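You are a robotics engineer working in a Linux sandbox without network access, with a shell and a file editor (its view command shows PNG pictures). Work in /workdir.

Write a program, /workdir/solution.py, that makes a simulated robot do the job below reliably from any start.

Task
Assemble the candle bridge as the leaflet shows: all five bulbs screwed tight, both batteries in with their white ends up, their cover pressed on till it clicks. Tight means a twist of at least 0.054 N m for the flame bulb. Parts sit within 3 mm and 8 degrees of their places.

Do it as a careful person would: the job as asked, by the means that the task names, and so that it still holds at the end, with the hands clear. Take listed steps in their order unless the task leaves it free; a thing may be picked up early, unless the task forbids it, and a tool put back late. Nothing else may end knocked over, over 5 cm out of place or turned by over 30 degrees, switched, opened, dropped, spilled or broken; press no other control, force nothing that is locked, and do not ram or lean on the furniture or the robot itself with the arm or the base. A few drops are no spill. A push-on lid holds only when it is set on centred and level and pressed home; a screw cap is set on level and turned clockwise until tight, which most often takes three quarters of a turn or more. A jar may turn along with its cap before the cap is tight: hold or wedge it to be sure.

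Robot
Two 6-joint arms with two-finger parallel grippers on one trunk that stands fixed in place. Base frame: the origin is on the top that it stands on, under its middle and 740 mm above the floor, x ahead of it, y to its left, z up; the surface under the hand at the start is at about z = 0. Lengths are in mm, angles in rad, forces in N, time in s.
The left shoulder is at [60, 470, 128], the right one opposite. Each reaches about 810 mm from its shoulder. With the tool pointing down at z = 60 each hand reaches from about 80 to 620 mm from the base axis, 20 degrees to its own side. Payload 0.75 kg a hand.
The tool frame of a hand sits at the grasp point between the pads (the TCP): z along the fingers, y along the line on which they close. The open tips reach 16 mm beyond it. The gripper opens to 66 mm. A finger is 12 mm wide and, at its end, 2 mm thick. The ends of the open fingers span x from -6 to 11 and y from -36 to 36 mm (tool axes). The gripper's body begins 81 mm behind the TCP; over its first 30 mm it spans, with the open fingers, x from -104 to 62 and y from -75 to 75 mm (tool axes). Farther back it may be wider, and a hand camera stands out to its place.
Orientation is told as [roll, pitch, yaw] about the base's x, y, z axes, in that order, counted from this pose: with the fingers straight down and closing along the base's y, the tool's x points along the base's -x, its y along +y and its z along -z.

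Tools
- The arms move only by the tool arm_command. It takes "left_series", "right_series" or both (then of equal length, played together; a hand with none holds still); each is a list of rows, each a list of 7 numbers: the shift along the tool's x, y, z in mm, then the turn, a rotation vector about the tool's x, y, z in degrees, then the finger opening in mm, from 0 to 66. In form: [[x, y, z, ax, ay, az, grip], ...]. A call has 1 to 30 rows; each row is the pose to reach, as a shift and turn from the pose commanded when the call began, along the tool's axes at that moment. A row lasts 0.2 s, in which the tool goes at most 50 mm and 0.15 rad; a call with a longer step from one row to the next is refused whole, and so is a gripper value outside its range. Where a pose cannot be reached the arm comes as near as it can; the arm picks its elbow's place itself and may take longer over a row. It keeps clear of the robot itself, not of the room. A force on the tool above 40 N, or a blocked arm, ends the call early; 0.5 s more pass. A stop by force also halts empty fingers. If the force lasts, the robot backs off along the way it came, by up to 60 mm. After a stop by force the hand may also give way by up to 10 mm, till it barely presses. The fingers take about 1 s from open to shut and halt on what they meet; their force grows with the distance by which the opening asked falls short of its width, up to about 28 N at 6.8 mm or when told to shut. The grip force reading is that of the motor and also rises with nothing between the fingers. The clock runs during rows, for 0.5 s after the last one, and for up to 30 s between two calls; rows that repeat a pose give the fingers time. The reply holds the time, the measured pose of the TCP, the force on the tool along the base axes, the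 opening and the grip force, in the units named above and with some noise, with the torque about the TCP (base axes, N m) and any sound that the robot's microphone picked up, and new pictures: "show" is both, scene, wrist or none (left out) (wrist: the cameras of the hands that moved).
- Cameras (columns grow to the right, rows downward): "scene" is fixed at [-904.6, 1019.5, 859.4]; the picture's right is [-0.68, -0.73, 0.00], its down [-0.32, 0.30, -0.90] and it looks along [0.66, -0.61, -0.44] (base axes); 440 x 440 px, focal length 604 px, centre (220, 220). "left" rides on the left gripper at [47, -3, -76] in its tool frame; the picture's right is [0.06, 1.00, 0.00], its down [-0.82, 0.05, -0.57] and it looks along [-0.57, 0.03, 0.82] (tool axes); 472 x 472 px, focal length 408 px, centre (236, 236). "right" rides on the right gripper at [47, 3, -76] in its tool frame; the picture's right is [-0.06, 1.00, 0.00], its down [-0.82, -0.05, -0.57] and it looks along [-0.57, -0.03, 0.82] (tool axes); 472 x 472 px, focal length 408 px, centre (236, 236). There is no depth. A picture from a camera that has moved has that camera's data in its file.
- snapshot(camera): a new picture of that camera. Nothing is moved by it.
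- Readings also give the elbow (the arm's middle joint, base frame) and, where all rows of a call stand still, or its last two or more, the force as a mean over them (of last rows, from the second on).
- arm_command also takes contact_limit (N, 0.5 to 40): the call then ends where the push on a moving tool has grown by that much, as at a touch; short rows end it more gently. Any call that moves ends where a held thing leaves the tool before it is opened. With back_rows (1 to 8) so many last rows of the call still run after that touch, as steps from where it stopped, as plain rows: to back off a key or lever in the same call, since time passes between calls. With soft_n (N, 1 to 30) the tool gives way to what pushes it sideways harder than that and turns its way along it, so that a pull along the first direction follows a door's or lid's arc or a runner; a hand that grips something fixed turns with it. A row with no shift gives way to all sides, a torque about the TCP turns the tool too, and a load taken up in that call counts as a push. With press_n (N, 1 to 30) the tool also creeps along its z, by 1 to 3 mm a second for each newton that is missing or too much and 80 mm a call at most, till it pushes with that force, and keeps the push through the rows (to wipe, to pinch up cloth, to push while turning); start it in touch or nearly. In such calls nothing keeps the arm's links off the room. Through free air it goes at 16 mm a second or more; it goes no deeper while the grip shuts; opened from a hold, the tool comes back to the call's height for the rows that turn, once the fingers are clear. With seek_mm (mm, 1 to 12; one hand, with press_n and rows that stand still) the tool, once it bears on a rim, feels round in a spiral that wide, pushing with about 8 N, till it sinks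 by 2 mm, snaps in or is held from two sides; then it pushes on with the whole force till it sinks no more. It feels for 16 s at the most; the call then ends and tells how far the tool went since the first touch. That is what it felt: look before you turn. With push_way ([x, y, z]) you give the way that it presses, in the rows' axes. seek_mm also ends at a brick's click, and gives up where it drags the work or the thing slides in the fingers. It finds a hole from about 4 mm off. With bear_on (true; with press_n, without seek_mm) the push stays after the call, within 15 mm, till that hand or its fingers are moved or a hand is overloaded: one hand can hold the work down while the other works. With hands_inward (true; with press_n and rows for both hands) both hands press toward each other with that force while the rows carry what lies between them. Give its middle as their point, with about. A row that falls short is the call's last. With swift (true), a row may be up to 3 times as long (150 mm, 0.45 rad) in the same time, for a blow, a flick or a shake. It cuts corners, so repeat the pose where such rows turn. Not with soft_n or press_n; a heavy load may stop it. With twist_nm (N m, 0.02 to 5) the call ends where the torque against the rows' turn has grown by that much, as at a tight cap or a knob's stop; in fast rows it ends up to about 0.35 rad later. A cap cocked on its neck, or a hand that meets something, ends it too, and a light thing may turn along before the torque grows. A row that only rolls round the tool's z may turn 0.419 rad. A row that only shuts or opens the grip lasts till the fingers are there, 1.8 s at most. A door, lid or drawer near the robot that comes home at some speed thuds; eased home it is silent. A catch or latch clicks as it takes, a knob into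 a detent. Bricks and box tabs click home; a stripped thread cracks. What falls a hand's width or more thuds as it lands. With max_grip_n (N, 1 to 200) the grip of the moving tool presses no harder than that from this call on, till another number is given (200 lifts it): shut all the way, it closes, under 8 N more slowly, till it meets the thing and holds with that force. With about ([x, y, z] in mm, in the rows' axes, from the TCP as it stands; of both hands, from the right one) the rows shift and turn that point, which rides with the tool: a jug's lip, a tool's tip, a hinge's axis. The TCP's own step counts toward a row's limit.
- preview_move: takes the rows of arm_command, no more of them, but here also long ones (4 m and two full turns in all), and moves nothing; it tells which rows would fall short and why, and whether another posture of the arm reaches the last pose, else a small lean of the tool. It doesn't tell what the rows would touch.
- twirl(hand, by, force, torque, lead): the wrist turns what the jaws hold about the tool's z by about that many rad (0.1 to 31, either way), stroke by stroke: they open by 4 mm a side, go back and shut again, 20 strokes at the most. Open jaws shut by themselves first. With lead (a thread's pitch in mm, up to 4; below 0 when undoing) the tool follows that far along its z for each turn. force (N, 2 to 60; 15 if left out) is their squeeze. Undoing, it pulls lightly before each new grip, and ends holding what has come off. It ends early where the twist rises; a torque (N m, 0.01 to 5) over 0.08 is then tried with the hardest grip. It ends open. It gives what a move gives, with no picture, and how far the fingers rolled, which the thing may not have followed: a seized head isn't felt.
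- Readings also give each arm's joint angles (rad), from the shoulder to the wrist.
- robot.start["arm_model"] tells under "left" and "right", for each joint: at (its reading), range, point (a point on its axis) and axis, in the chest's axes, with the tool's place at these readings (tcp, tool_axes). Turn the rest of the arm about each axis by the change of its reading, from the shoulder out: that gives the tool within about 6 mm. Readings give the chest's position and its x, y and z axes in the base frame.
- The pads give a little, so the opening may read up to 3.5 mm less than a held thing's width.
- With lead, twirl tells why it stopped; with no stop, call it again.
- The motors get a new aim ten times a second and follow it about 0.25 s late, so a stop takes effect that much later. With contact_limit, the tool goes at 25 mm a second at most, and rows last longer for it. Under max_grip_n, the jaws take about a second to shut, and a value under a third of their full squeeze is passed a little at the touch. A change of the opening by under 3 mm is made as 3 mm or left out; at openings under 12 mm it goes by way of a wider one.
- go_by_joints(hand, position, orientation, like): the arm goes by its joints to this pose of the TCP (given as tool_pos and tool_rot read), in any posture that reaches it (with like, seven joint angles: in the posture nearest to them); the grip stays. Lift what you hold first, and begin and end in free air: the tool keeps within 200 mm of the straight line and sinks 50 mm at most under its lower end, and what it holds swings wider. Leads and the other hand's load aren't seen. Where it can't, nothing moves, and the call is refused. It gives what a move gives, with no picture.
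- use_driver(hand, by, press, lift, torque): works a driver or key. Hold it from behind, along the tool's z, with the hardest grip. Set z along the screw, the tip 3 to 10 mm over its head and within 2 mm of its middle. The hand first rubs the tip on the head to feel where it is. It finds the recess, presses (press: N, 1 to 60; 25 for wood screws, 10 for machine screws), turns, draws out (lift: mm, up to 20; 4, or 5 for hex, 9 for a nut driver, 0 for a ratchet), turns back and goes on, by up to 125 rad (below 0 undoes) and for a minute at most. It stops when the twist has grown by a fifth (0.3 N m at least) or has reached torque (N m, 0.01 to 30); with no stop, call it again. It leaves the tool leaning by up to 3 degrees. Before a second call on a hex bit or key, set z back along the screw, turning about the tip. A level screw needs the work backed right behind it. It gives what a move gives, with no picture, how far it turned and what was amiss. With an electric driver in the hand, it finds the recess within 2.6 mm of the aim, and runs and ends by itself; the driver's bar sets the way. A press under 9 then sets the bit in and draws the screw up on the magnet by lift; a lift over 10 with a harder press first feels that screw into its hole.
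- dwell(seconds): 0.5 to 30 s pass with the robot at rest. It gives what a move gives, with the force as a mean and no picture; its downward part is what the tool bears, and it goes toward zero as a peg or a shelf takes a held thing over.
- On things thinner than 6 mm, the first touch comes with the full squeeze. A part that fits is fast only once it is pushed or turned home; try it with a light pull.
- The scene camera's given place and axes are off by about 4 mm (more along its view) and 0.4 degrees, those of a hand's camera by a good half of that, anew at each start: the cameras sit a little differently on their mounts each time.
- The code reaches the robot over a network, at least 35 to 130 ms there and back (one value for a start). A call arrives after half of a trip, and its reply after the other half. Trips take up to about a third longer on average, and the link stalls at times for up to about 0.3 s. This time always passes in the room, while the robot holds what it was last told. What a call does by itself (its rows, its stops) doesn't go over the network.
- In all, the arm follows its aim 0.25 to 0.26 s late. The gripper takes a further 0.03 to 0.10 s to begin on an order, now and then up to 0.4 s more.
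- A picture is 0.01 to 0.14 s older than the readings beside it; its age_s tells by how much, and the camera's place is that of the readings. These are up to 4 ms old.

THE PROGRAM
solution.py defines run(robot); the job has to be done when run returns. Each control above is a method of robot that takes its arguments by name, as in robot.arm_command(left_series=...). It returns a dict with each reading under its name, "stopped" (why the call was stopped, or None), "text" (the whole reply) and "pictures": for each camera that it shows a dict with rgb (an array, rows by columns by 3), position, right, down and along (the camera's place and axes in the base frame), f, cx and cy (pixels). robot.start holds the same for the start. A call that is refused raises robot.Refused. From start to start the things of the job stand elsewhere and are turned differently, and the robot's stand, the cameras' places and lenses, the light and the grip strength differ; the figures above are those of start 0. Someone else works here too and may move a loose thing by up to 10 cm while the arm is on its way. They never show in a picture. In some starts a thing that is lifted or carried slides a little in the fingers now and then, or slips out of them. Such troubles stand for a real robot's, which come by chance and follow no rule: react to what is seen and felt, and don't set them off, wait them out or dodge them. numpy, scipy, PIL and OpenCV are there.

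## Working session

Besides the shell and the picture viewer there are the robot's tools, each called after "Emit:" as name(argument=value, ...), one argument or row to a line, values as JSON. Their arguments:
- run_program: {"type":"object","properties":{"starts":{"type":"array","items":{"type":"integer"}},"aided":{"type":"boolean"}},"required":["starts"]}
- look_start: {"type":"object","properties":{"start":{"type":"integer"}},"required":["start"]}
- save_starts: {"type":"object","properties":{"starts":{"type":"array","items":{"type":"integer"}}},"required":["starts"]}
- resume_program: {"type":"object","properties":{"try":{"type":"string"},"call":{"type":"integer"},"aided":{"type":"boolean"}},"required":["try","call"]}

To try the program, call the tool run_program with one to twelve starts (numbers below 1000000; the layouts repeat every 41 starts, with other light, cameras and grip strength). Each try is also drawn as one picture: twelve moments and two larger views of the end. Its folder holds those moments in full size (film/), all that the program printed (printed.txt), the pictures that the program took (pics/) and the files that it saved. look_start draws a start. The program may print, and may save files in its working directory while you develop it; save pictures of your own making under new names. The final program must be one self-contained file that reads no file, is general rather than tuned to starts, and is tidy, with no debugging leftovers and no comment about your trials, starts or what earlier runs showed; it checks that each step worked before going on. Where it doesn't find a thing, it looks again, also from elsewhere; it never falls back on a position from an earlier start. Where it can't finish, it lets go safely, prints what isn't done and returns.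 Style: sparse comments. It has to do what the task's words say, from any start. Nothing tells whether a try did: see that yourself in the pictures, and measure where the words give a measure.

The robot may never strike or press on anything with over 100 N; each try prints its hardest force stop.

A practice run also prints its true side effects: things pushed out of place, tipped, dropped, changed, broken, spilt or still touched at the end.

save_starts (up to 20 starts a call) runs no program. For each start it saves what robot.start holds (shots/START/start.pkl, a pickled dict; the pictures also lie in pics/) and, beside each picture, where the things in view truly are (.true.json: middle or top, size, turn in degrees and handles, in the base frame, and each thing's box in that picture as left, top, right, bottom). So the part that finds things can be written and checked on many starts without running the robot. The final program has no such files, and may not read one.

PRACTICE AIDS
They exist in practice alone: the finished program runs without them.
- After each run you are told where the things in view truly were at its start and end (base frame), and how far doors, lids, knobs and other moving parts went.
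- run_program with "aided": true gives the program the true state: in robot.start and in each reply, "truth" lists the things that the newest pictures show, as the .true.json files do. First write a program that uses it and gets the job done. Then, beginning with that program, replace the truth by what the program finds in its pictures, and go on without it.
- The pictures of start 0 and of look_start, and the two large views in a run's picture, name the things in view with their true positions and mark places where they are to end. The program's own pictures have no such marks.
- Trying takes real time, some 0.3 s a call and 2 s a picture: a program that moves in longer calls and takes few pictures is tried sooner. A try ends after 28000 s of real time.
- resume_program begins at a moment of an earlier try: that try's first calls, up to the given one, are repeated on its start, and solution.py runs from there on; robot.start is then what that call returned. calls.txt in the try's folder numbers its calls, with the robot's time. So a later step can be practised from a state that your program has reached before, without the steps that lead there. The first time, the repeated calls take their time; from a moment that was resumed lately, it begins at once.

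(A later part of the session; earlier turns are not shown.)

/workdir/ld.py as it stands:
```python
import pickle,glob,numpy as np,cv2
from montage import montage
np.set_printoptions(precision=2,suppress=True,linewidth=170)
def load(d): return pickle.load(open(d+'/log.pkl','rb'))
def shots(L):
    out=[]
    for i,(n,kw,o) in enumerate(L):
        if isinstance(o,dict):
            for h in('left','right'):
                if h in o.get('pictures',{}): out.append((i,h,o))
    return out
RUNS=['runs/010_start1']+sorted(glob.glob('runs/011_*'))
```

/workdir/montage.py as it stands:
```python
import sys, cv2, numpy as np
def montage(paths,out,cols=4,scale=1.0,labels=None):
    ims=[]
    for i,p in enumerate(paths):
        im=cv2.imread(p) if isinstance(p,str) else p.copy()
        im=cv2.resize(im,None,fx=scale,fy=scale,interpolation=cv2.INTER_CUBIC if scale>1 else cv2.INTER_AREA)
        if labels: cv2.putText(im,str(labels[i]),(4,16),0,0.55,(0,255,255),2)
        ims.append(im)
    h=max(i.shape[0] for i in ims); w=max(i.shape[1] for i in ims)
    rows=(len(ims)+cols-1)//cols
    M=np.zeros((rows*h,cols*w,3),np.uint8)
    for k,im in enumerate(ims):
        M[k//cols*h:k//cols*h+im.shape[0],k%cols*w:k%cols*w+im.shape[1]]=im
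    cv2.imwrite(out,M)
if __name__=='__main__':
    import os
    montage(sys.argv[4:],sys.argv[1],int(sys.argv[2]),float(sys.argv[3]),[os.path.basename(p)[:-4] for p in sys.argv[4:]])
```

```bash
cd /workdir && cat src/e_world.py src/e_xfind.py src/f_survey.py
```

```text
# ------------------------------------------------------------------- world

@functools.cache
def part_points(part):
    return surface(part.solids, 2.5)


@functools.cache
def bridge_points():
    posts = [s for k in range(5) for s in post(k, STEP_TOP[k])[:2]]
    return np.vstack([surface(PLATE[:1] + STEPS, 4.), surface(HOLDER + posts, 3.)])


class Thing:
    """A part and where it was last seen."""

    def __init__(self, part, T, score=1., views=()):
        self.part, self.pose, self.score, self.views = part, T, score, list(views)
        self.failed = collections.Counter()

    @property
    def at(self):
        return self.pose[:3, 3]


class World:
    """What is known of the table."""

    def __init__(self):
        self.bridge = self.leaflet = None
        self.boards, self.things, self.seated = [], [], {}
        self.leads, self.bridge_lost = [], False
        unknown = [(box((400, 420), (-300, 300), (0, 60)), 'white'), (box((520, 540), (-300, 300), (60, 265)), 'white')]
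        self.fixed = np.vstack([surface(TRUNK, 12.), surface([(np.vstack([P for P, _ in unknown]), 'white')], 15.)])

    def furnish(self, boards, leaflet):
        self.boards, self.leaflet = boards, leaflet
        self.fixed = np.vstack([surface(TRUNK, 12.), apply(leaflet, surface(LEAFLET, 9.))]
                               + [apply(T, surface(body, 3.)) for T, body in boards])

    def body(self, eye):
        return bridge_body(eye, self.seated)

    def lose(self, thing):
        if thing in self.things:
            self.things.remove(thing)
            self.leads.append((thing.part, thing.at))

    def missing(self, part):
        return max(sum(slot.part is part for slot in SLOTS) - sum(kind is part for kind, _ in self.placed()), 0)

    def floor(self, P, margin=0.):
        level = np.zeros(np.shape(P)[:-1])
        for T, _ in self.boards:
            level[(abs(apply(inv(T), P)[..., :2]) < [BOARD_X + margin, BOARD_Y + margin]).all(-1)] = BOARD_TOP
        return level

    def placed(self, without=None):
        """Kind and pose of all parts, loose or seated."""
        return ([(thing.part, thing.pose) for thing in self.things if thing is not without]
                + [(slot.part, self.bridge @ T) for slot, T in self.seated.items() if slot is not without])

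    def obstacles(self, without=None, bridge=True):
        clouds = [self.fixed] + [apply(thing.pose, part_points(thing.part)) for thing in self.things if thing is not without]
        if bridge and self.bridge is not None:
            clouds += [apply(self.bridge @ T, part_points(slot.part)) for slot, T in self.seated.items() if slot is not without]
            clouds.append(apply(self.bridge, bridge_points()))
        return np.vstack(clouds)


class Gauge:
    """Measures how near the hand, with what it holds, comes to the obstacles and to the floor."""

    def __init__(self, world, cloud, opening, load=()):
        solids = list(load) + ([] if opening is None else pair(FINGER, opening) + pair(KNUCKLE, opening) + PALM)
        self.world, self.cloud = world, self.prepared(cloud)
        self.corners = np.vstack(solids)
        self.centres = np.array([(P.min(0) + P.max(0)) / 2 for P in solids])
        self.radii = np.array([norm(P - centre).max() + 40 for P, centre in zip(solids, self.centres)])
        faces = [np.vstack([ConvexHull(P).equations, np.c_[np.eye(3), -P.max(0)], np.c_[-np.eye(3), P.min(0)]]) for P in solids]
        self.faces = [np.unique(E.round(4), axis=0) for E in faces]

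    @staticmethod
    def prepared(cloud):
        return np.ascontiguousarray(np.c_[cloud, np.ones(len(cloud)), (cloud ** 2).sum(1)].T, np.float32)

    def gap(self, T, cloud=None):
        cloud = self.cloud if cloud is None else self.prepared(cloud)
        centres, back = apply(T, self.centres), inv(T)
        spheres = np.c_[-2 * centres, (centres ** 2).sum(1) - self.radii ** 2, np.ones(len(centres))]
        gap = 40.
        for faces, near in zip(self.faces, np.float32(spheres) @ cloud < 0):
            near = np.flatnonzero(near)
            if len(near):
                gap = min(gap, (np.float32(faces @ back) @ cloud[:4].take(near, 1)).max(0).min())
        return gap

    def height(self, T):
        P = apply(T, self.corners)
        return (P[:, 2] - self.world.floor(P, 2.5)).min()

    def room(self, T):
        return min(self.gap(T), self.height(T))


def plan_hop(arm, start, goal, gauge):
    """The freest way up, across and down between two joint points, and how much room it has to spare."""
    ends = [arm.tool_at(start), arm.tool_at(goal)]
    rooms = [gauge.room(T) for T in ends]

    def lifted(q, level, pull):
        T = arm.tool_at(q)
        inward = unit((arm.chain.shoulder - T[:3, 3]) * [1, 1, 0])
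        return arm.joints_for(shifted(T, UP * max(level - T[2, 3], 0) + pull * inward), q)

    def worst(points):
        least = np.inf
            for s in np.linspace(0, 1, int(abs(b - a).max() / .04) + 2)[1:]:
                T = arm.tool_at(a + (b - a) * s)
                need = min([22.] + [room - 1 + .25 * norm(T[:3, 3] - end[:3, 3]) for room, end in zip(rooms, ends)])
                least = min(least, gauge.room(T) - need)
                if least < best[0]:
                    return least
        return least

    best = (-np.inf, [])
    low = min(T[2, 3] for T in ends)
    for rise, pull in sorted(itertools.product((0, 40, 80, 120, 170, 220), (0, 50, 120, -70)), key=lambda w: w[0] + 1.5 * abs(w[1])):
        tops = [lifted(q, low + rise, pull) for q in (start, goal)]
        if all(q is not None for q in tops):
            steps = [lifted(q, min(low + rise, T[2, 3] + 30), 0) for q, T in zip((start, goal), ends)]
            points = [q for q in (start, steps[0], tops[0], tops[1], steps[1], goal) if q is not None]
            slack = worst(points)
            if slack > best[0]:
                best = (slack, points)
            if slack >= 0:
                break
    return best


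def plan_route(arm, goal, gauge):
    """Joint points from where the arm is to the goal, if need be by way of a place high in the open."""
    slack, points = plan_hop(arm, arm.q, goal, gauge)
    for (x, y), roll in itertools.product(((270, 90), (250, 200), (290, 370)), (goal[5], arm.q[5])):
        if slack < -3:
            hub = np.r_[arm.joints_for(pose((x, -arm.chain.sign * y, 240), hand_turn(-arm.chain.sign)))[:5], roll]
            hops = plan_hop(arm, arm.q, hub, gauge), plan_hop(arm, hub, goal, gauge)
            if min(hops[0][0], hops[1][0], gauge.room(arm.tool_at(hub)) - 22) > slack:
                slack, points = min(hops[0][0], hops[1][0]), hops[0][1] + hops[1][1]
    if slack < -12:
        raise Trouble('no free way for the arm')
    return [a + (b - a) * s for a, b in zip(points, points[1:]) for s in np.arange(1, 7) / 6]


def plan_view(arm, gauge, target, distance, yaw=0., tilt=0., roll=0., margin=20.):
    """Joints for the free view of the target that is nearest to the one wished for; yaw counts from the arm's own way."""
    radial = heading(np.asarray(target) - arm.chain.shoulder)
    changes = itertools.product((0, .3, -.3, .6, -.6, 1, -1, 1.5, -1.5, 2.2, -2.2), (0, -.15, .15, -.3, .3, -.5, .5, -.8), (0, 25, -25, 55, -55, 95, -95, 150))
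    for turn, lean, back in sorted(changes, key=lambda c: abs(c[0]) + 2.5 * abs(c[1]) + abs(c[2]) / 70):
        R = hand_turn(radial + yaw + turn, tilt + lean, roll)
        T = pose(target - R @ (arm.mount[:3, 2] * (distance + back) + arm.mount[:3, 3]), R)
        q = arm.joints_for(T)
        if q is not None and distance + back > 125 and -.6 < tilt + lean < .9 and gauge.room(T) >= margin:
            return q
    raise Trouble('no free view')


# ----------------------------------------------------------- finding parts

def cover_of(picture, world, without=None, nearer=np.inf, margin=2):
    """The pixels that known things take up, counting only those nearer than this."""
    camera = picture.camera
    solids = moved(inv(camera), TRUNK)
    if world.leaflet is not None and nearer == np.inf:
        solids += moved(inv(camera) @ world.leaflet, LEAFLET)
    if norm(world.bridge[:3, 3] - camera[:3, 3]) < nearer + 100:
        solids += seen_from(camera, bridge_body, world.bridge)
    for part, T in world.placed(without):
        if norm(T[:3, 3] - camera[:3, 3]) < nearer:
            solids += moved(inv(camera) @ T, part.solids)
    return picture.hidden | picture.mask(solids, margin)


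def filling(picture, body, T, hidden):
    """How well the colours inside a body's outline agree with it, and over how many pixels."""
    solids = seen_from(picture.camera, body, T)
    labels = picture.paint(solids)[0] * ~hidden
    likes = np.concatenate([[]] + [picture.like(name)[labels == k] for k, (_, name) in enumerate(solids, 1) if name in picture.odds])
    return likes.sum(), len(likes)


def rest(world, part, at, R):
    """The pose in which a part that is turned by R rests at this place."""
    return pose((at[0], at[1], world.floor(np.array([at]))[0] - (part.points @ R[2]).min()), R)


def level(world, part, T):
    """The nearest pose in which the part stands or lies flat."""
    axis = T[:3, 2]
    flat = UP * np.sign(axis[2]) if abs(axis[2]) > .7 else unit(axis * [1, 1, 0])
    return rest(world, part, T[:3, 3], swing(axis, flat) @ T[:3, :3])


def postures(part, way):
    """The turns in which a part may lie about if it looks long in this direction."""
    turns = [rz(way)]
    if part is COVER:
        turns += [rz(way) @ rot(a * EX) for a in (PI / 2, -PI / 2, PI)]
    else:
        turns += [rz(way) @ ry(a) for a in ((PI / 2,) if part.reversible else (PI / 2, -PI / 2))]
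    return turns + [ry(PI)] * (part is BATTERY)


def patches(picture, part, hidden):
    """Pixel lists of the unexplained patches that have this part's colour and about its size."""
    area = cv2.morphologyEx(np.uint8((picture.odds[part.mark] > 200) & ~hidden), cv2.MORPH_OPEN, np.ones((4, 4)))
    count, blobs = cv2.connectedComponents(cv2.morphologyEx(area, cv2.MORPH_CLOSE, np.ones((3, 3))))
    for k in range(1, count):
        uv = np.argwhere(blobs == k)[:, ::-1]
        at = picture.ground(uv.mean(0), 20)
        depth = apply(inv(picture.camera), at)[2]
        size = len(uv) * (depth / picture.f) ** 2 / (4 * part.reach * max(part.half, part.radius))
        if .15 < size < 2.6 and -60 < at[0] < 640 and abs(at[1]) < 585 and depth < 520:
            yield uv


def guesses_at(picture, world, part, uv):
    P = picture.ground(uv[::3], part.radius)
    way = heading(np.linalg.eigh(np.cov(P[:, :2].T))[1][:, 1])
    for R in postures(part, way):
        middle = np.vstack([Q for Q, name in part.solids if name == part.mark]).mean(0) @ R.T
        T = rest(world, part, P.mean(0), R)
        for _ in range(2):
            T = rest(world, part, picture.ground(uv.mean(0), T[2, 3] + middle[2]) - middle, R)
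        yield T


def locate(world, part, T, pictures, without=None, reaches=(10, 7, 4, 2.5, 2.5), loose=1.):
    """Fit a resting part to the nearest pictures that show it. The score covers outline and colour."""
    views = []
    for picture in sorted(pictures, key=lambda p: norm(p.camera[:3, 3] - T[:3, 3])):
        uv, seen = picture.sees(T[:3, 3])
        if seen and len(views) < 5:
            hidden = cover_of(picture, world, without, norm(picture.camera[:3, 3] - T[:3, 3]))
            if not pick(hidden, uv):
                views.append((picture, picture.camera, hidden))
    flat = level(world, part, T)
    fits = [Fit(part.body, flat, views, [6 * loose, 6 * loose, 1.2] + [.005 if abs(flat[2, 2]) > .99 else .04] * 2 + [.2], reaches)]
    if part in (COLLAR, COVER):
        fits.append(Fit(part.body, T, views, [6 * loose, 6 * loose, 4, .2, .2, .2], reaches))
        fits[-1].score -= .04
    fit = max(fits, key=lambda f: f.score)
    fills = np.array([filling(picture, part.body, fit.pose, hidden) for picture, _, hidden in views] + [(0, 1)]).sum(0)
    fit.score *= min(fills[0] / fills[1] / .8, 1)
    fit.views = [picture for picture, _, _ in views if filling(picture, part.body, fit.pose, picture.hidden)[0] > 50]
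    return fit


def discover(world, pictures, fresh=None):
    """Add the parts that these pictures show and that are not known yet."""
    parts = [part for part in PARTS if any(slot.part is part and slot not in world.seated for slot in SLOTS)]
    for least in (.62, .45):
        for picture in pictures if fresh is None else fresh:
            hidden = cover_of(picture, world, margin=5)
            for part in parts:
                for uv in patches(picture, part, hidden):
                    fits = [locate(world, part, T, pictures) for T in guesses_at(picture, world, part, uv)]
                    fit = max(fits, key=lambda f: f.score)
                    clash = any(norm(T[:3, 3] - fit.pose[:3, 3]) < .8 * min(part.radius, part.half) + .8 * min(other.radius, other.half)
                                for other, T in world.placed())
                    if fit.score > least and fit.count > 30 and not clash:
                        world.things.append(Thing(part, fit.pose, fit.score, fit.views))
# ------------------------------------------------------------------ survey

SWEEP = (130, 170), (300, 170), (480, 200), (520, 400), (350, 340), (330, 480), (190, 370)


class Surveyor:
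    """Moves the hands about in free air and finds out where things are."""

    def __init__(self, robot):
        self.robot, self.world = robot, World()
        self.arms = [Arm(robot, side) for side in ('left', 'right')]
        self.recent, self.done, self.trouble = [], [], None
        self.searches = self.hauls = 0

    def gauge(self, arm, opening=None, without=None):
        load = [] if arm.held is None else [apply(arm.hold, arm.held.part.points)]
        return Gauge(self.world, self.world.obstacles(without), arm.width if opening is None else opening, load)

    def travel(self, arm, q, **options):
        if q is None:
            raise Trouble('out of reach')
        if not arm.follow(arm.paced(plan_route(arm, q, self.gauge(arm))), **options):
            raise Trouble(arm.reply['stopped'])

    def park(self, arm):
        q = arm.joints_for(pose((270, -arm.chain.sign * 370, 230), hand_turn(0)))
        if abs(q - arm.q).max() > .1:
            self.travel(arm, q)

    def take_turn(self, arm):
        for other in self.arms:
            if other is not arm:
                self.park(other)

    def look(self, arm, target, distance, *way, **options):
        self.take_turn(arm)
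        self.travel(arm, plan_view(arm, self.gauge(arm), np.array(target, float), distance, *way, **options), rest=1, show='wrist')
        return arm.picture()

    def sight_bridge(self, picture):
        """The bridge's pose in the camera's frame, or None."""
        guesses = match_bridge(picture, self.world.body, None, np.arange(24) * 15 * DEG)[:5]
        if self.world.bridge is not None:
            guesses = match_bridge(picture, self.world.body, self.world.bridge, (0, -.1, .1))[:1] + guesses
        for guess in guesses:
            fit = Fit(self.world.body, guess, [view_of(picture)], [40, 40, 20, .1, .1, .3], (20, 16, 12, 9, 6, 4, 2.5, 2.5), step=4)
            if fit.score > .68 and fit.count > 150:
                return inv(picture.camera) @ fit.pose
        return None

    def search_bridge(self, arm):
        for x, y in ((280, -15), (340, 70), (340, -100), (200, 70), (200, -100), (420, 0)):
            picture = self.look(arm, (x, y, 30), 380, 0, .1, margin=40)
            seen = self.sight_bridge(picture)
            if seen is not None:
                return picture, seen
        raise Trouble('the bridge was not found')

    def calibrate(self):
        """Look at the bridge from many sides with each hand. Gives the pictures."""
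        for _ in range(3):
            sightings, fingers = [], {}
            for arm in self.arms:
                sightings.append(self.search_bridge(arm))
                fingers[arm] = fit_fingers([sightings[-1][0]])
                self.world.bridge = calibrate(sightings, fingers)[0]
                for way in ((300, -1.6, .3, .15), (260, -.9, -.35, -.1), (320, -.3, .55, .1), (250, .3, .1, -.2),
                            (300, .9, -.35, .15), (280, 1.6, .4, -.1)):
                    picture = self.look(arm, apply(self.world.bridge, (0, 0, 50)), *way, margin=30)
                    seen = self.sight_bridge(picture)
                    if seen is not None:
                        sightings.append((picture, seen))
                        self.world.bridge = calibrate(sightings, fingers)[0]
                fingers[arm] = fit_fingers([picture for picture, _ in sightings if picture.arm is arm])
                arm.calibrated = True
            self.world.bridge, worst = calibrate(sightings, fingers)
            log('calibration', len(sightings), worst, [f.score for f in fingers.values()], self.world.bridge[:2, 3])
            if worst < 8 and len(sightings) >= 11:
                return [picture for picture, _ in sightings]
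        raise Trouble('the views of the bridge do not agree')

    def sweep(self, arm, yaw=0.):
        """Pictures of all of this arm's side of the table."""
        return [self.look(arm, (x, -arm.chain.sign * y, 10), 310, yaw, .15, margin=35) for x, y in SWEEP]

    def find_furniture(self, pictures):
        def refine(solids, T):
            return Fit(lambda eye: solids, T, [view_of(p) for p in pictures if norm(p.camera[:3, 3] - T[:3, 3]) < 500],
                       [5, 5, .01, 1e-4, 1e-4, .03], (16, 12, 9, 6, 4, 3), step=6).pose

        boards = []
        for sign, extras in ((1, PEGS), (-1, RACKS)):
            T = find_on_ground(pictures, ('wood', 'rack'), (-BOARD_X, BOARD_X), (-BOARD_Y, BOARD_Y), lambda P: P[..., 1] * sign > 0)
            boards.append((refine([SLAB] + extras, T), extras))
        T = find_on_ground(pictures, ('white', 'red', 'dark'), (0, 90), (-210, 210), lambda P: (abs(P[..., 0] - 490) < 130) & (abs(P[..., 1]) < 200))
        self.world.furnish(boards, refine(LEAFLET, T))
```

```bash
cd /workdir && cat src/e_zplan.py; cat rep.py tr.py
```

```text
# --------------------------------------------------------- choosing grasps

# Where along its axis a part is held, and how far the fingertips reach past that point.
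HOLDS = {BATTERY: ((18, 6), (17, 4), (15, 2.3)), COVER: ((4, 9), (2, 5)), COLLAR: ((0, 4.2), (0, 2.5)),
         SLEEVE: ((12, 11), (10, 5.5), (6, 3)), BULB: ((-2, 9), (-2, 4), (-1, 2.3))}
SQUEEZE = {BATTERY: 20, COVER: 28, COLLAR: 20, SLEEVE: 14, BULB: 20}
LEANS = np.array([0, 10, 20, 30, 38, 45, 52, 70, 90, 135]) * DEG
SPINS = np.arange(24) * 15 * DEG
STANDOFF, BULB_OPENING = 55., 32.


class Grasp:
    """A way to hold a part, but for the spin about the part's axis."""

    def __init__(self, part, lean, hold, lengthwise=False):
        self.lean = lean
        height, depth = HOLDS[part][hold]
        self.width = 2 * (part.reach if lengthwise else part.radius)
        self.spins = SPINS if part.round else np.array([0, PI]) + lengthwise * PI / 2
        R = hand_turn(0, lean)
        self.pose = pose(UP * height * (abs(lean) < 1.3) - R @ [0 if part is BULB and not lean else PAD_X, 0, TIP - depth], R)
        self.cost = 3 * abs(lean) + .6 * hold + .5 * lengthwise + 4 * (part is BULB and lean != 0)

    def at(self, spin):
        return pose(R=rz(spin)) @ self.pose

    def opening(self, slack):
        return min(self.width + slack, 66)


@functools.cache
def grasps(part):
    found = [Grasp(part, lean, hold, lengthwise) for lean in np.r_[LEANS, -LEANS[1:]]
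             for hold in range(len(HOLDS[part])) for lengthwise in {False, not part.round}]
    return sorted(found, key=lambda grasp: grasp.cost)


def backed(T, distance):
    return shifted(T, -distance * T[:3, 2])


def strain(arm, T):
    """How awkward a pose is for the arm."""
    q = arm.joints_for(T)
    if q is None:
        return np.inf
    margin = np.minimum(q - LIMITS[:, 0], LIMITS[:, 1] - q)
    if margin.min() < .05:
        return np.inf
    return 12 * (np.maximum([.2, .2, .75, .3, .3, .4] - margin, 0) ** 2).sum() + .15 * abs(q[5]) + .3 * abs(q[3])


class Site:
    """A place where a part is taken up or put down. Rates the hand's poses there."""

    def __init__(self, world, arm, T, without=None, rise=None):
        self.world, self.arm, self.pose, self.rise = world, arm, T, rise
        cloud = world.obstacles(without)
        self.cloud = cloud[norm(cloud - T[:3, 3]) < 340]
        self.gauges, self.rated = {}, {}

    def gauge(self, opening):
        if opening not in self.gauges:
            self.gauges[opening] = Gauge(self.world, self.cloud, opening)
        return self.gauges[opening]

    def rate(self, T, opening, limit, least=1.2):
        if T[2, 2] > -.53 or abs(T[2, 1]) > .55:
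            return np.inf
        if self.rise is None:
            way = [backed(T, 20), backed(T, STANDOFF), raised(T, 25)]
        else:
            way = [raised(T, self.rise / 2), raised(T, self.rise)]
        gauge, cost, gap = self.gauge(opening), 0, 40
        for P in [T] + way:
            cost = max(cost, strain(self.arm, P))
            if cost + 9 / gap >= limit or (P is T and gauge.height(T) < 2 * least - 1.2):
                return np.inf
            gap = min(gap, gauge.gap(P))
            if gap <= least:
                return np.inf
        return cost + 9 / gap

    def best(self, grasp):
        """Cost, spin and finger opening of the best use of this grasp here."""
        if grasp not in self.rated:
            best = (np.inf, None, None)
            for slack, extra in ((14, 0), (7, 1.)) if self.rise is None else ((6, 0),):
                for spin in grasp.spins:
                    cost = extra + self.rate(self.pose @ grasp.at(spin), grasp.opening(slack), best[0] - extra)
                    if cost < best[0]:
                        best = (cost, spin, grasp.opening(slack))
            self.rated[grasp] = best
        return self.rated[grasp]


def framings(part, T):
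    """The equivalent poses of a part from which its grasps are reckoned."""
    R = T[:3, :3]
    if part.round and abs(R[2, 2]) < .95:
        x = unit(UP - R[2, 2] * R[:, 2])
        R = np.c_[x, np.cross(R[:, 2], x), R[:, 2]]
    turns = [R, R @ ry(PI)] if part.reversible else [R]
    return [pose(T[:3, 3], R) for R in turns if R[2, 2] > -.5 or not part.reversible]


class Plan:
    """One arm's way to take a part from where it is to a target site."""

    def __init__(self, cost=np.inf, thing=None, start=None, grasp=None, spin=None, opening=None, target=None):
        self.cost, self.thing, self.start, self.grasp = cost, thing, start, grasp
        self.spin, self.opening, self.target = spin, opening, target


def sources(world, thing, arms, T):
    return [Site(world, arm, framed, thing) for arm in arms for framed in framings(thing.part, T)]


def plan_transfer(thing, origins, targets, limit=np.inf):
    """The cheapest plan from one of these sites to one of those, or None."""
    best = Plan(limit)
    for source, target in itertools.product(origins, targets):
        for grasp in grasps(thing.part) if source.arm is target.arm else ():
            cost = grasp.cost + 1.5 * thing.failed[source.arm, grasp]
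            if cost < best.cost and cost + source.best(grasp)[0] < best.cost:
                rating, spin, opening = source.best(grasp)
                cost += rating + target.best(grasp)[0]
                if cost < best.cost:
                    best = Plan(cost, thing, source.pose, grasp, spin, opening, target)
    return best if best.target else None


def free_spots(world, thing, arm):
    """Level places with room round them, the handiest for this arm first."""
    cloud = world.obstacles(thing)
    spots = np.array(list(itertools.product(np.arange(90., 520, 15), np.arange(-500., 501, 15), [0])))
    spots = spots[world.floor(spots, 32) == world.floor(spots, -32)]
    room = np.minimum(cKDTree(cloud[cloud[:, 2] < 120, :2]).query(spots[:, :2])[0], 545 - abs(spots[:, 1]))
    reach = norm(spots[:, :2] - arm.chain.shoulder[:2])
    cost = abs(reach - 370) / 40 + 300 / room + 9 * (room < 42)
    chosen = []
    for k in np.argsort(cost):
        if room[k] > 34 and len(chosen) < 5 and all(norm(spots[k] - spot) > 90 for spot in chosen):
            chosen.append(spots[k])
    return chosen


def resting_sites(world, thing, arm):
    """Sites at which this arm could put the part down, spot by spot."""
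    part = thing.part
    for spot in free_spots(world, thing, arm):
        radial = heading(spot - arm.chain.shoulder)
        turns = [R for way in np.arange(4) * PI / 4 for R in postures(part, radial + way)
                 if R[2, 2] > -.5 and (R[2, 2] < .5 or (part is not BULB and not (part.round and way)))]
        yield [Site(world, arm, rest(world, part, spot, R), thing, 25) for R in turns if part is not COLLAR or R[2, 2] > .5]


def plan_staging(world, thing, arms, targets):
    """A plan to put the part down so that it can be taken to a target from there, or None."""
    best, total = None, np.inf
    for arm in arms:
        origins = sources(world, thing, [arm], thing.pose)
        if any(origin.best(grasp)[0] < np.inf for grasp in grasps(thing.part) for origin in origins):
            for sites in resting_sites(world, thing, arm):
                for site in sites:
                    first = plan_transfer(thing, origins, [site], total)
                    second = first and plan_transfer(thing, sources(world, thing, arms, site.pose), targets, total - first.cost)
                    if second:
                        best, total = first, first.cost + second.cost
                if best:
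                    return best
    return None


def plan_strokes(world, arm, slot):
    """The tool's pose upright over a bulb at the start of a stroke, the stroke's length, and the arm's strain."""
    at = apply(world.bridge, slot.pose[:3, 3]) + UP * 6.5
    q = arm.joints_for(pose(at, hand_turn(heading(at - arm.chain.shoulder))))
    if q is None:
        return None, 0, np.inf
    gauge = Gauge(world, world.obstacles(slot), BULB_OPENING)
    poses = [arm.tool_at(np.r_[q[:5], arm.chain.sign * roll]) for roll in np.arange(-2.7, 2.71, .15)]
    runs = [list(run) for free, run in itertools.groupby(poses, lambda T: gauge.gap(T) > 1.5) if free]
    run = max(runs, key=len, default=[])
    if len(run) < 8:
        return None, 0, np.inf
    return run[0], .15 * (len(run) - 1), strain(arm, arm.tool_at(q))


# ------------------------------------------------------- moving the bridge

OVER_POSTS = 85.
BRIDGE_LOAD = [PLATE[0][0], np.vstack([P for P, _ in STEPS]), np.vstack([P for P, _ in HOLDER]),
               np.vstack([P for k in range(5) for P, _ in post(k, STEP_TOP[k])])]


def awkwardness(bridge):
    """How hard it is for the hands to reach all places of a bridge that stands like this."""
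    posts = apply(bridge, np.c_[POST_X, np.full(5, POST_Y), np.zeros(5)])
    far = [norm(posts[:, :2] - (60, side)).max() for side in (470, -470)]
    return max(far[0] - 560, 0) / 10 + max(far[1] - 530, 0) / 4 + max(160 - norm(posts).min(), 0) / 4


def stands(bridge):
    """Poses to which the bridge may be moved, the best first."""
    def cost(T):
        return awkwardness(T) + .6 * abs(wrap(heading(T[:, 0]) - heading(bridge[:, 0]))) + norm(T[:3, 3] - bridge[:3, 3]) / 200

    choices = itertools.product((255, 245, 268, 232, 282), (-40, -25, -55, -10, -70, 5, -85), (15, 5, 25, -5, 35), (0, PI))
    return sorted((pose((x, y, 0), rz(turn * DEG + flip)) @ pose((0, -POST_Y, 0)) for x, y, turn, flip in choices), key=cost)


def bridge_grips():
    for lean, step in ((0, 2), (.12, 2), (-.12, 2), (.24, 2), (-.24, 2)):
        for yaw in (0, PI):
            R = hand_turn(yaw, lean)
            yield pose((POST_X[step], POST_Y, STEP_TOP[step] - 5) - R @ [PAD_X, 0, 0], R)


def plan_haul(world, arms):
    """Arm, grip and way of the bridge to a good stand, as low over the table as the things round it allow."""
    cloud, start = world.obstacles(bridge=False), world.bridge
    hull = Gauge(world, cloud[norm(cloud - (280, 0, 0)) < 420], None, BRIDGE_LOAD)
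    hand = Gauge(world, cloud, 66)
    around = Gauge(world, world.obstacles(), 66)
    holds = [(strain(arm, raised(start @ G, OVER_POSTS)) + 12 * norm(G[:2, 2]), arm, G) for G in bridge_grips() for arm in arms
             if min(around.gap(raised(start @ G, z)) for z in (0, 40, 80)) > 1.2]
    holds = [(arm, G) for cost, arm, G in sorted(holds, key=lambda hold: hold[0]) if cost < np.inf]
    loose = [(thing.part, thing.pose) for thing in world.things]
    tight = min(hull.gap(raised(start, 5)), 7) - 1

    def way(goal, height, via):
        turn = wrap(heading(goal[:, 0]) - heading(start[:, 0]))
        middle = (start[:3, 3] + goal[:3, 3]) / 2 if via is None else np.r_[via, 0]
        keys = [np.r_[start[:2, 3], height, 0], np.r_[middle[:2], height, turn / 2 * (via is None)],
                np.r_[middle[:2], height, turn / (1 + (via is None))], np.r_[goal[:2, 3], height, turn]]
        keys = [np.r_[start[:3, 3], 0]] + keys
        points = [a + (b - a) * s for a, b in zip(keys, keys[1:])
                  for s in np.linspace(0, 1, int(max(norm((b - a)[:3]) / 12, abs(b - a)[3] / .07)) + 2)[1:] if abs(b - a).max() > 1e-6]
        return [pose(p[:3], rz(p[3]) @ start[:3, :3]) for p in points]

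    goals = [T for T in stands(start) if hull.gap(T) > 8 and not world.floor(apply(T, BRIDGE_LOAD[0]), 6).any()
             and all(hull.gap(T, apply(P, part.points)) > 30 for part, P in loose)][:12]
    for height in (6, 16, 32, 50, 72):
        for goal, via in itertools.product(goals, (None, (265, -30), (265, 30), (240, -20), (290, -20), (265, -70))):
            path = way(goal, height, via)
            if all(hull.gap(T) > tight and hull.height(T) > 2 for T in path if T[2, 3] >= height):
                for arm, G in holds:
                    joints = [arm.joints_for(T @ G) for T in path + [raised(goal, OVER_POSTS + 5)]]
                    if (all(q is not None for q in joints) and abs(np.diff(joints, axis=0)).max() < .6
                            and min(hand.gap(T @ G) for T in path) > 8):
                        return arm, G, path, goal
    raise Trouble('there is no way to move the bridge')
"""Condensed report of runs: python3 rep.py 025 [-v]"""
import sys,glob,re,pickle,numpy as np
for d in sorted(glob.glob('runs/%s_*'%sys.argv[1]),key=lambda s:int(s.split('start')[1])):
    L=open(d+'/dbg.txt').read().splitlines()
    slots=[l for l in L if l.startswith('SLOT')]
    print('==',d,'slots',len(slots),L[-1],'things',sum(l.startswith('thing') for l in L))
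    slot=''
    for i,l in enumerate(L):
        if l.startswith('SLOT'): slot=l[5:]
        bad=re.match(r'TROUBLE|STOP|HEARD (?!snap$)|\s+STALLED|\s+gone|\s+new|\s+lay|search|bridge found|Traceback|\w*Error|\w*Trouble|Refused|NOTE',l)
        m=re.match(r'\s+seen \w+ (\S+) \S+ \S+ (\S+) \[([^\]]*)\]',l)
        if m and (float(m[1])<.4 or float(m[2])<.35 or abs(float(m[3].split()[2]))>2.5): bad=True
        m=re.match(r'\s+(at|down 5|down -3) \[([^\]]*)\]',l)
        if m:
            v=np.array(m[2].split(),float)
            if np.hypot(*v[:2])>(3 if m[1]=='down -3' else 2) or abs(v[2])>(8 if m[1]=='down -3' else 4) or abs(v[3:]).max()>2.5: bad=True
        m=re.match(r'\s+load (\S+) \S+ \[([^\]]*)\]',l)
        if m:
            v=np.array(m[2].split(),float)
            if float(m[1])<.5 or abs(v[:3]).max()>2.5 or abs(v[3:]).max()>4: bad=True
        m=re.match(r'\s+bridge (\S+) \S+ \[([^\]]*)\]',l)
        if m and (float(m[1])<.48 or abs(np.array(m[2].split(),float)).max()>6): bad=True
        if bad: print('  %d [%s] %s'%(i+1,slot,re.sub(r' +',' ',l.strip())[:150]))
"""Trace of a run: python3 tr.py run first last [name]"""
from ld import *
import sys
L=load('runs/'+sys.argv[1]); name=sys.argv[4] if len(sys.argv)>4 else None
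for i in range(int(sys.argv[2]),min(int(sys.argv[3])+1,len(L))):
    n,kw,o=L[i]; h='left' if 'left_series' in kw else 'right'
    if not isinstance(o,dict): print(i,o); continue
    tr=[(t['centre'],t['tilt']) for t in o.get('truth',[]) if name and name in t['name'] and np.linalg.norm(np.array(t['centre'])-o[h+'_tool_pos'])<(int(sys.argv[5]) if len(sys.argv)>5 else 80)] if o.get('pictures') else ''
    print(i,h[0],len(kw[h+'_series']),np.round(o[h+'_tool_pos']).astype(int),'q6 %.2f'%o[h+'_joint angles'][6],'w',o[h+'_grip_width'],o.get('heard') or '',(o['stopped'] or '')[:60],'PIC' if o.get('pictures') else '',tr)
```

```bash
cd /workdir && for d in runs/027_start{3,12,16,10,11}; do echo == $d; grep -E "SLOT 1[3-7]|down -|thread|STALLED|TROUBLE" $d/dbg.txt | awk '/SLOT 13/{f=1} f' | head -28 | cut -c1-120 | tr -s ' '; done
```

```text
== runs/027_start3
SLOT 13 bulb
 down -4.5 [ 0.15 -0.19 3.83 0.03 -0.06 -0.4 ] [ 7.8 12. 5.7]
 down -8 [ 0.26 -0.58 4.97 -0.01 -0.05 -0.13] [11. 17.1 10.7]
 thread [ 0.62 -0.48 5.82] [ 0.31 -0.12]
SLOT 14 bulb
 down -4.5 [ 0.27 -0.01 0.99 0.15 -0.21 0.06] [ 2.5 4.6 11.8]
 thread [ 0.62 -0.63 3.99] [0.15 0.28]
SLOT 15 bulb
 down -4.5 [ 0.39 -0.31 1.61 0.6 -0.36 -0.01] [ 8.4 15.2 9.6]
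 thread [0.15 0.48 5.31] [-0.15 0.17]
SLOT 16 bulb
 down -4.5 [0.36 0.23 1.4 0.34 0.3 0.06] [ 5. 2. 11.1]
 thread [-0.3 0.47 6.17] [0.01 0.18]
SLOT 17 bulb
 down -4.5 [ 0.59 0.74 4.08 0.56 -0.64 -0.72] [10.5 9.7 11.7]
 down -8 [-0.02 0.17 3.81 0.58 -0.32 -0.68] [ 0.9 -1.1 11.5]
 thread [-0.07 -0.12 4.2 ] [0.85 0.13]
== runs/027_start12
SLOT 13 bulb
 down -4.5 [-0.39 0.22 0.72 -0.17 -0.16 0.01] [ 9.8 15.3 8.2]
 thread [ 1.05 -0.55 5.79] [ 0.54 -0.82]
SLOT 14 bulb
 down -4.5 [ 0.25 0.22 2.42 0.67 -0.04 -0.25] [1.3 3.8 5.5]
 down -8 [ 0.04 -0.37 4.96 0.48 -0.06 -0.04] [ 0.7 -0.1 12.6]
 thread [-0.1 -1.2 4.47] [-0.21 1.41]
SLOT 15 bulb
 down -4.5 [ 0.4 0.03 0.97 -0.09 -0.23 -0.24] [ 3.4 6.7 10.5]
 thread [ 3.31 -0.66 2.77] [ 3.86 -2.64]
SLOT 16 bulb
 down -4.5 [ 0.06 -0.15 1.02 0.02 -0.69 0.18] [ 2.1 9.1 14.8]
 thread [-0.31 -0.57 5.61] [ 0.07 -0.27]
SLOT 17 bulb
 down -4.5 [-0.18 0.47 3.82 -0.74 -0.37 0.22] [-0.8 1.1 8. ]
 down -8 [-0.02 -1.16 6.62 -1.36 -0.27 0.39] [ 5.4 -12.2 15.6]
 STALLED
 down -4.5 [ 0.3 -0.03 1.53 -0.39 -0.14 -0.01] [ 5.1 -12.3 7.5]
 thread [-0.17 -0.85 7.28] [0.68 0.32]
 STALLED
 down -4.5 [-0.72 0.08 2.45 -0.55 0.05 -0.64] [1.1 0. 8.2]
 down -8 [-0.6 -1.04 5.74 -1.04 0.31 -0.41] [ 1.1 -2.2 10.1]
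 STALLED
 down -4.5 [ 0.82 0.07 3.57 0.09 -0.02 0.36] [-0.7 3.5 5.6]
 down -8 [ 0.85 -1.11 6.79 -0.04 -0.1 -0.04] [-3.8 7.7 5.7]
 STALLED
 down -4.5 [ 1.12 -0.36 3.54 -0.89 -0.48 0.24] [-2.5 4.8 4.1]
 down -8 [ 0.71 -1.34 6.99 -1.17 -0.35 0.17] [ 0.7 -2.2 7.8]
== runs/027_start16
SLOT 13 bulb
 down -4.5 [ 0.24 -0.27 2.69 -0.08 -0.06 -0.12] [14.1 21.4 5.2]
 down -8 [ 0.4 -0.08 4.65 0.19 -0.29 -0.1 ] [12. 16.2 12.1]
 thread [0.62 0.61 5.49] [0.18 0.07]
SLOT 14 bulb
 down -4.5 [-0.63 -0.43 0.81 0.11 0.03 0. ] [ 2.1 3.4 12.1]
 thread [-0.18 -1. 5.22] [-0.24 0.66]
SLOT 15 bulb
 down -4.5 [ 0. -0.04 0.85 0.38 -0.39 0.08] [ 8.1 14.9 10.8]
 thread [0.27 0.21 4.95] [-0.14 -0.19]
SLOT 16 bulb
 down -4.5 [ 0.67 -0.22 2.8 0.19 -0.16 -0.5 ] [ 8.7 4.8 13.8]
 down -8 [ 0.54 0.05 6.23 0.67 -0.01 -0.63] [ 8.9 -0.1 17.2]
 STALLED
 down -4.5 [ 0.33 -0.44 2.2 0.03 -0.33 -0.17] [4.4 1.1 9.8]
 down -8 [ 0.24 -0.33 5.67 0.35 -0.07 -0.19] [ 5. 0.4 15.3]
 STALLED
 down -4.5 [-0.94 0.39 1.54 0.46 -0.23 -0.16] [5.9 7.4 3.6]
 thread [ 0.28 -0.14 5.03] [0.49 0.48]
SLOT 17 bulb
 down -4.5 [ 0.55 -0.28 2.53 0.09 -0.28 -0.08] [ 5. 1.2 11.3]
 down -8 [ 0.47 -0.08 5.86 0.47 -0.02 -0.18] [ 8.7 3.9 16.7]
 STALLED
 down -4.5 [ 0.78 -0.23 2.09 -0.22 -0.2 -0.2 ] [ 6.4 1.8 12.1]
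 thread [-0.46 0.61 6.42] [-0.68 0.55]
== runs/027_start10
SLOT 13 bulb
 down -4.5 [ 0.11 0.13 1.47 -0.23 0.07 -0.13] [11.4 19.3 10.1]
 thread [ 0.45 -0.8 5.38] [ 0.23 -0.71]
SLOT 14 bulb
 down -4.5 [ 0.54 -0.08 1.13 0.17 -1.27 0.16] [ 1.2 4.4 12.6]
 thread [-0.16 -2.65 3.08] [ 2.67 -0.61]
 STALLED
TROUBLE the bridge is not where it was refit_bridge
TROUBLE there is no place to put the part down withdraw
TROUBLE there is no place to put the part down withdraw
TROUBLE there is no place to put the part down withdraw
TROUBLE there is no place to put the part down withdraw
TROUBLE there is no place to put the part down withdraw
TROUBLE there is no place to put the part down withdraw
TROUBLE there is no place to put the part down withdraw
TROUBLE there is no place to put the part down withdraw
TROUBLE there is no place to put the part down withdraw
TROUBLE there is no place to put the part down withdraw
TROUBLE there is no place to put the part down withdraw
TROUBLE there is no place to put the part down withdraw
TROUBLE there is no place to put the part down withdraw
== runs/027_start11
SLOT 13 bulb
 down -4.5 [-0.14 0.05 1.34 0.08 0.09 -0.07] [3.8 5.3 7.1]
 thread [-0.12 -0.03 5.06] [0.09 0.12]
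SLOT 14 bulb
 down -4.5 [-0.33 -0.6 0.57 0.2 0.53 0.28] [-0.1 2.8 8.9]
 thread [0.35 0.37 5.26] [-0.02 -0.49]
SLOT 15 bulb
 down -4.5 [ 0.14 -0.76 0.52 0.21 -0.29 -0.16] [ 7.6 13.1 7.8]
 thread [0.34 0.33 5.25] [-0.04 0.15]
SLOT 16 bulb
 down -4.5 [ 0.62 -0.17 2.03 0.04 -0.55 0.08] [ 4. 12.3 16.2]
 thread [2.12 1.32 4.16] [-3.84 -2.05]
 STALLED
TROUBLE out of reach move
TROUBLE there is no place to put the part down withdraw
TROUBLE there is no place to put the part down withdraw
TROUBLE there is no place to put the part down withdraw
TROUBLE there is no place to put the part down withdraw
TROUBLE there is no place to put the part down withdraw
TROUBLE there is no place to put the part down withdraw
TROUBLE there is no place to put the part down withdraw
TROUBLE there is no place to put the part down withdraw
TROUBLE there is no place to put the part down withdraw
TROUBLE there is no place to put the part down withdraw
TROUBLE there is no place to put the part down withdraw
TROUBLE there is no place to put the part down withdraw
TROUBLE there is no place to put the part down withdraw
```

```bash
cd /workdir && for d in runs/02[457]_start*; do awk -v d=$d '/^SLOT/{s=$0} /STALLED/{print d, s; print "   ", p2; print "   ", p1; getline; print "   ", $0} {p2=p1; p1=$0}' $d/dbg.txt | tr -s ' ' | cut -c1-110; done | awk 'NR%4==1{keep=($0 !~ /bulb/)} keep' | head -70
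```

```text
runs/025_start1 SLOT 3 collar
 down -4.5 [ 0.35 -0.73 3.66 -0.01 0.01 -0.02] [ 10.6 -11.9 5. ]
 down -8 [ 0.19 -0.94 5.29 -0.24 -0.13 -0.12] [ 6.1 -6.1 4.1]
 load 0.94 213 [ 0. 0. -0.01 -0.01 -0.18 -0.06]
runs/025_start13 SLOT 0 battery
 down -4.5 [ 1.66 1.97 5.23 1.46 -0.82 -0.08] [11.7 21.6 12.6]
 down -8 [ 3.05 3.29 8.22 1.82 -1.14 0.14] [ 1.5 0.7 14.7]
 load 0.93 76 [ 0.7 -0.06 -0.68 0.26 2.96 -0.14]
runs/027_start12 SLOT 5 collar
 down -4.5 [-0.5 1.2 4.24 0.36 0.25 -0.51] [ 12.8 -21.6 3.9]
 down -8 [-0.37 0.79 5.06 -0.34 0.06 -0.29] [ 12.1 -21.4 1.4]
 load 0.93 200 [ 0.01 -0. -0.01 -0.1 0.24 0.51]
runs/027_start13 SLOT 8 sleeve
 down -4.5 [ 0.19 -0.76 1.71 0.21 -0.26 -0.13] [ 7.4 -11.1 4.6]
 down -8 [-0.06 -0.71 4.05 0.17 -0.27 -0.15] [ 4.9 -7.9 5.7]
 load 0.95 171 [ 0.01 0. -0. -0.05 0.04 -0.12]
runs/027_start14 SLOT 6 collar
 down -4.5 [-1.82 -0.03 6.33 -0.23 -0.09 -0.03] [ -0.2 -18.7 3.2]
 down -8 [ 1.25 -1.99 5.58 -1.14 -0.56 -0.4 ] [ 0. -8.4 9.9]
 load 0.95 217 [ 3.75 -0.22 -1.9 0.1 -1.63 0.19]
runs/027_start16 SLOT 6 collar
 down -4.5 [-1.95 0.14 7.54 -0.21 0.07 0.14] [ 0.5 -23.1 4.4]
 down -8 [-0.07 -1.11 8.7 -1.12 -0.35 0.16] [-1.5 -2.5 9.7]
 load 0.96 203 [ 3.24 -0.3 -1.36 0.82 13.51 0.2 ]
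```

```bash
cd /workdir && cat > stat1.py <<'E'
import glob,re,collections,numpy as np
S=collections.defaultdict(list)
for d in sorted(glob.glob('runs/02[457]_start*')):
    part=None
    for l in open(d+'/dbg.txt'):
        if l.startswith('SLOT'): part=l.split()[2]
        m=re.match(r'\s+down (\S+) \[([^\]]*)\]',l)
        if m:
            v=np.array(m[2].split(),float); S[part,m[1]].append(v)
for k,v in S.items():
    v=np.array(v); print(k,len(v),'lat',np.percentile(np.hypot(v[:,0],v[:,1]),[50,90,100]).round(1),'z',np.percentile(v[:,2],[0,10,50,90,100]).round(1))
E
python3 stat1.py
```

```text
('battery', '10') 30 lat [0.7 1.3 2.7] z [-4.1 -2.2  0.3  2.5  4.9]
('battery', '5') 30 lat [0.8 1.5 2.1] z [-1.3 -1.  -0.1  2.   4.9]
('battery', '-4.5') 30 lat [0.5 1.  2.7] z [-3.8 -2.  -0.1  2.   5.2]
('battery', '16.0') 29 lat [0.6 1.  1.2] z [-3.1 -1.7  0.3  2.4  3.6]
('battery', '-3') 29 lat [0.5 0.9 1.2] z [-0.1  0.4  0.9  1.8  3.2]
('cover', '10') 16 lat [0.9 1.3 1.7] z [-1.9 -1.4 -0.5  1.2  1.9]
('cover', '5') 16 lat [0.6 1.  2.2] z [-4.1 -0.7  0.   1.2  2.7]
('cover', '-4.5') 16 lat [0.8 1.5 1.8] z [-0.8 -0.4  0.5  1.7  2.2]
('cover', '-8') 9 lat [0.6 2.2 2.2] z [-1.4  0.1  1.1  2.3  3.2]
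('cover', '13.5') 8 lat [0.6 1.2 1.4] z [-1.4 -0.7  0.   1.6  1.7]
('cover', '-3') 8 lat [1.6 2.9 2.9] z [4.5 4.7 7.1 8.1 8.2]
('collar', '10') 76 lat [ 0.7  1.5 19.4] z [-8.4 -2.  -0.1  2.5 15.8]
('collar', '5') 76 lat [0.8 1.4 2.8] z [-4.6 -1.9 -0.1  2.   3.6]
('collar', '-4.5') 76 lat [0.6 1.1 2.1] z [-5.1 -1.8  0.7  3.5  7.5]
('collar', '31.0') 72 lat [0.6 1.1 4.4] z [-4.9 -2.3  0.7  4.3 25.1]
('collar', '-3') 71 lat [0.8 1.4 4.9] z [ 0.3  2.1  3.5  4.4 23.2]
('collar', '-8') 40 lat [0.6 1.1 2.6] z [-2.8 -0.7  1.6  4.   8.7]
('sleeve', '10') 71 lat [0.8 1.6 2.5] z [-5.4 -1.8 -0.1  2.4  3. ]
('sleeve', '5') 71 lat [0.6 1.3 1.6] z [-1.8 -1.5  0.1  2.5  5.1]
('sleeve', '-4.5') 71 lat [0.5 0.9 1.4] z [-3.8 -1.4  0.4  3.3  5. ]
('sleeve', '-8') 35 lat [0.6 0.9 1.2] z [-2.  -1.4  0.7  3.   4. ]
('sleeve', '24.6') 70 lat [0.5 0.8 1.8] z [-5.1 -1.8  0.4  1.9  4.3]
('sleeve', '-3') 70 lat [0.8 1.2 2.4] z [0.4 2.5 3.1 3.5 3.8]
('bulb', '10') 81 lat [0.8 1.2 7.2] z [-5.1 -1.4  0.1  1.4  2.8]
('bulb', '5') 81 lat [0.7 1.2 2.3] z [-1.9 -1.3  0.1  2.1  2.9]
('bulb', '-4.5') 81 lat [0.4 0.9 2.6] z [0.4 0.6 1.4 3.6 6.9]
('battery', '-8') 11 lat [0.7 0.9 4.5] z [-3.4  0.1  0.6  1.6  8.2]
('bulb', '-8') 21 lat [0.6 1.8 4.7] z [ 3.8  4.3  5.6  7.  10.2]
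```

```bash
cd /workdir && cat st.py ld.py tw.py | head -90; python3 - <<'E'
from ld import *
L=load('runs/027_start16')
for n,kw,o in L[::-1]:
    if isinstance(o,dict) and o.get('truth'):
        for t in o['truth'][:30]: print({k:v for k,v in t.items() if k not in('box',)}) if ('bulb' in t['name'] and '1' in t['name']) or 'bridge' in t['name'] else None
        break
E
```

```text
"""Offline: a Builder as it was at a checkpoint of a run."""
from ld import *
import core, time
from core import *
core.log=lambda *a: None
core.peek=lambda *a,**k: None
class R:
    def __init__(s,o): s.start=o
def states(d): return pickle.load(open(d+'/states.pkl','rb'))
def builder(d,call=None,L=None):
    S=states(d); st=S[min(S) if call is None else call]; L=L or load(d)
    s=Builder(R(L[0][2])); w=s.world
    for a,(e,c,o,held,hold) in zip(s.arms,st['arms']):
        a.read(L[st['call']][2]); a.tune(e); a.calibrated=True; a.command,a.opening=c,o
    w.bridge=st['bridge']; w.furnish(st['boards'],st['leaflet'])
    w.things=[Thing(PARTS[k],T) for k,T in st['things']]; w.seated={SLOTS[k]:T for k,T in st['seated'].items()}
    s.L=L
    return s
def pic(s,i,side=None):
    o=s.L[i][2]
    for a in s.arms:
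        if a.side in o.get('pictures',{}) and side in (None,a.side):
            a.read(o); return Picture(a,o['pictures'][a.side])
import pickle,glob,numpy as np,cv2
from montage import montage
np.set_printoptions(precision=2,suppress=True,linewidth=170)
def load(d): return pickle.load(open(d+'/log.pkl','rb'))
def shots(L):
    out=[]
    for i,(n,kw,o) in enumerate(L):
        if isinstance(o,dict):
            for h in('left','right'):
                if h in o.get('pictures',{}): out.append((i,h,o))
    return out
RUNS=['runs/010_start1']+sorted(glob.glob('runs/011_*'))
from st import *
import json,sys
KINDS={'battery':BATTERY,'battery cover':COVER,'candle collar':COLLAR,'candle sleeve':SLEEVE,'flame bulb':BULB}
def truth(n):
    tr={}
    for f in glob.glob('shots/%d/pics/*.true.json'%n):
        for t in json.load(open(f))['things']: tr[t['name'],tuple(t['centre'])]=t
    return list(tr.values())
def true_builder(n):
    s=Builder(R(pickle.load(open('shots/%d/start.pkl'%n,'rb')))); w=s.world; tr=truth(n)
    b=[t for t in tr if t['name']=='candle bridge']
    if not b: return None
    b=b[0]; w.bridge=pose((*b['centre'][:2],0),rz(b['yaw']*DEG))
    boards=[]
    for sg,ex in ((1,PEGS),(-1,RACKS)):
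        t=[t for t in tr if t['name']=='parts board' and t['centre'][1]*sg>0]
        boards.append((pose((*t[0]['centre'][:2],0),rz(t[0]['yaw']*DEG)) if t else pose((280,sg*305,0)),ex))
    lf=[t for t in tr if 'leaflet' in t['name']]
    w.furnish(boards,pose((lf[0]['centre'][0]-96,lf[0]['centre'][1],0),rz(lf[0]['yaw']*DEG)) if lf else pose((470,0,0)))
    for t in tr:
        if t['name'] in KINDS:
            p=KINDS[t['name']]; Rm=rz(t['yaw']*DEG)@(np.eye(3) if t['tilt']<45 else rot(PI/2*EX) if p is COVER else ry(PI/2))
            w.things.append(Thing(p,rest(w,p,np.array(t['centre']),Rm)))
    for a in s.arms: a.calibrated=True
    return s
if __name__=='__main__':
    print([ (t['name'],t['centre'],t['yaw']) for t in truth(13) if t['name'] not in KINDS])
    for n in range(41):
        s=true_builder(n)
        if s is None: print(n,'none'); continue
        w=s.world; B=w.bridge; t=time.time()
        try:
            arm,G,path,goal=plan_haul(w,s.arms); print(n,len(w.things),arm.side,'lean %.2f'%norm(G[:2,2]),B[:2,3],int(heading(B[:,0])/DEG),'%.0f'%awkwardness(B),'->',goal[:2,3],int(heading(goal[:,0])/DEG),'%.1f'%awkwardness(goal),'h',path[-1][2,3],'%.1f s'%(time.time()-t))
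        except Trouble as e: print(n,e,B[:2,3],int(heading(B[:,0])/DEG))
{'name': 'candle bridge', 'centre': [227.0, -38.0, 64.0], 'size': [280.0, 120.0, 128.0], 'yaw': -166.0, 'tilt': 0, 'foot_top_z': [0.0, 128.0]}
```

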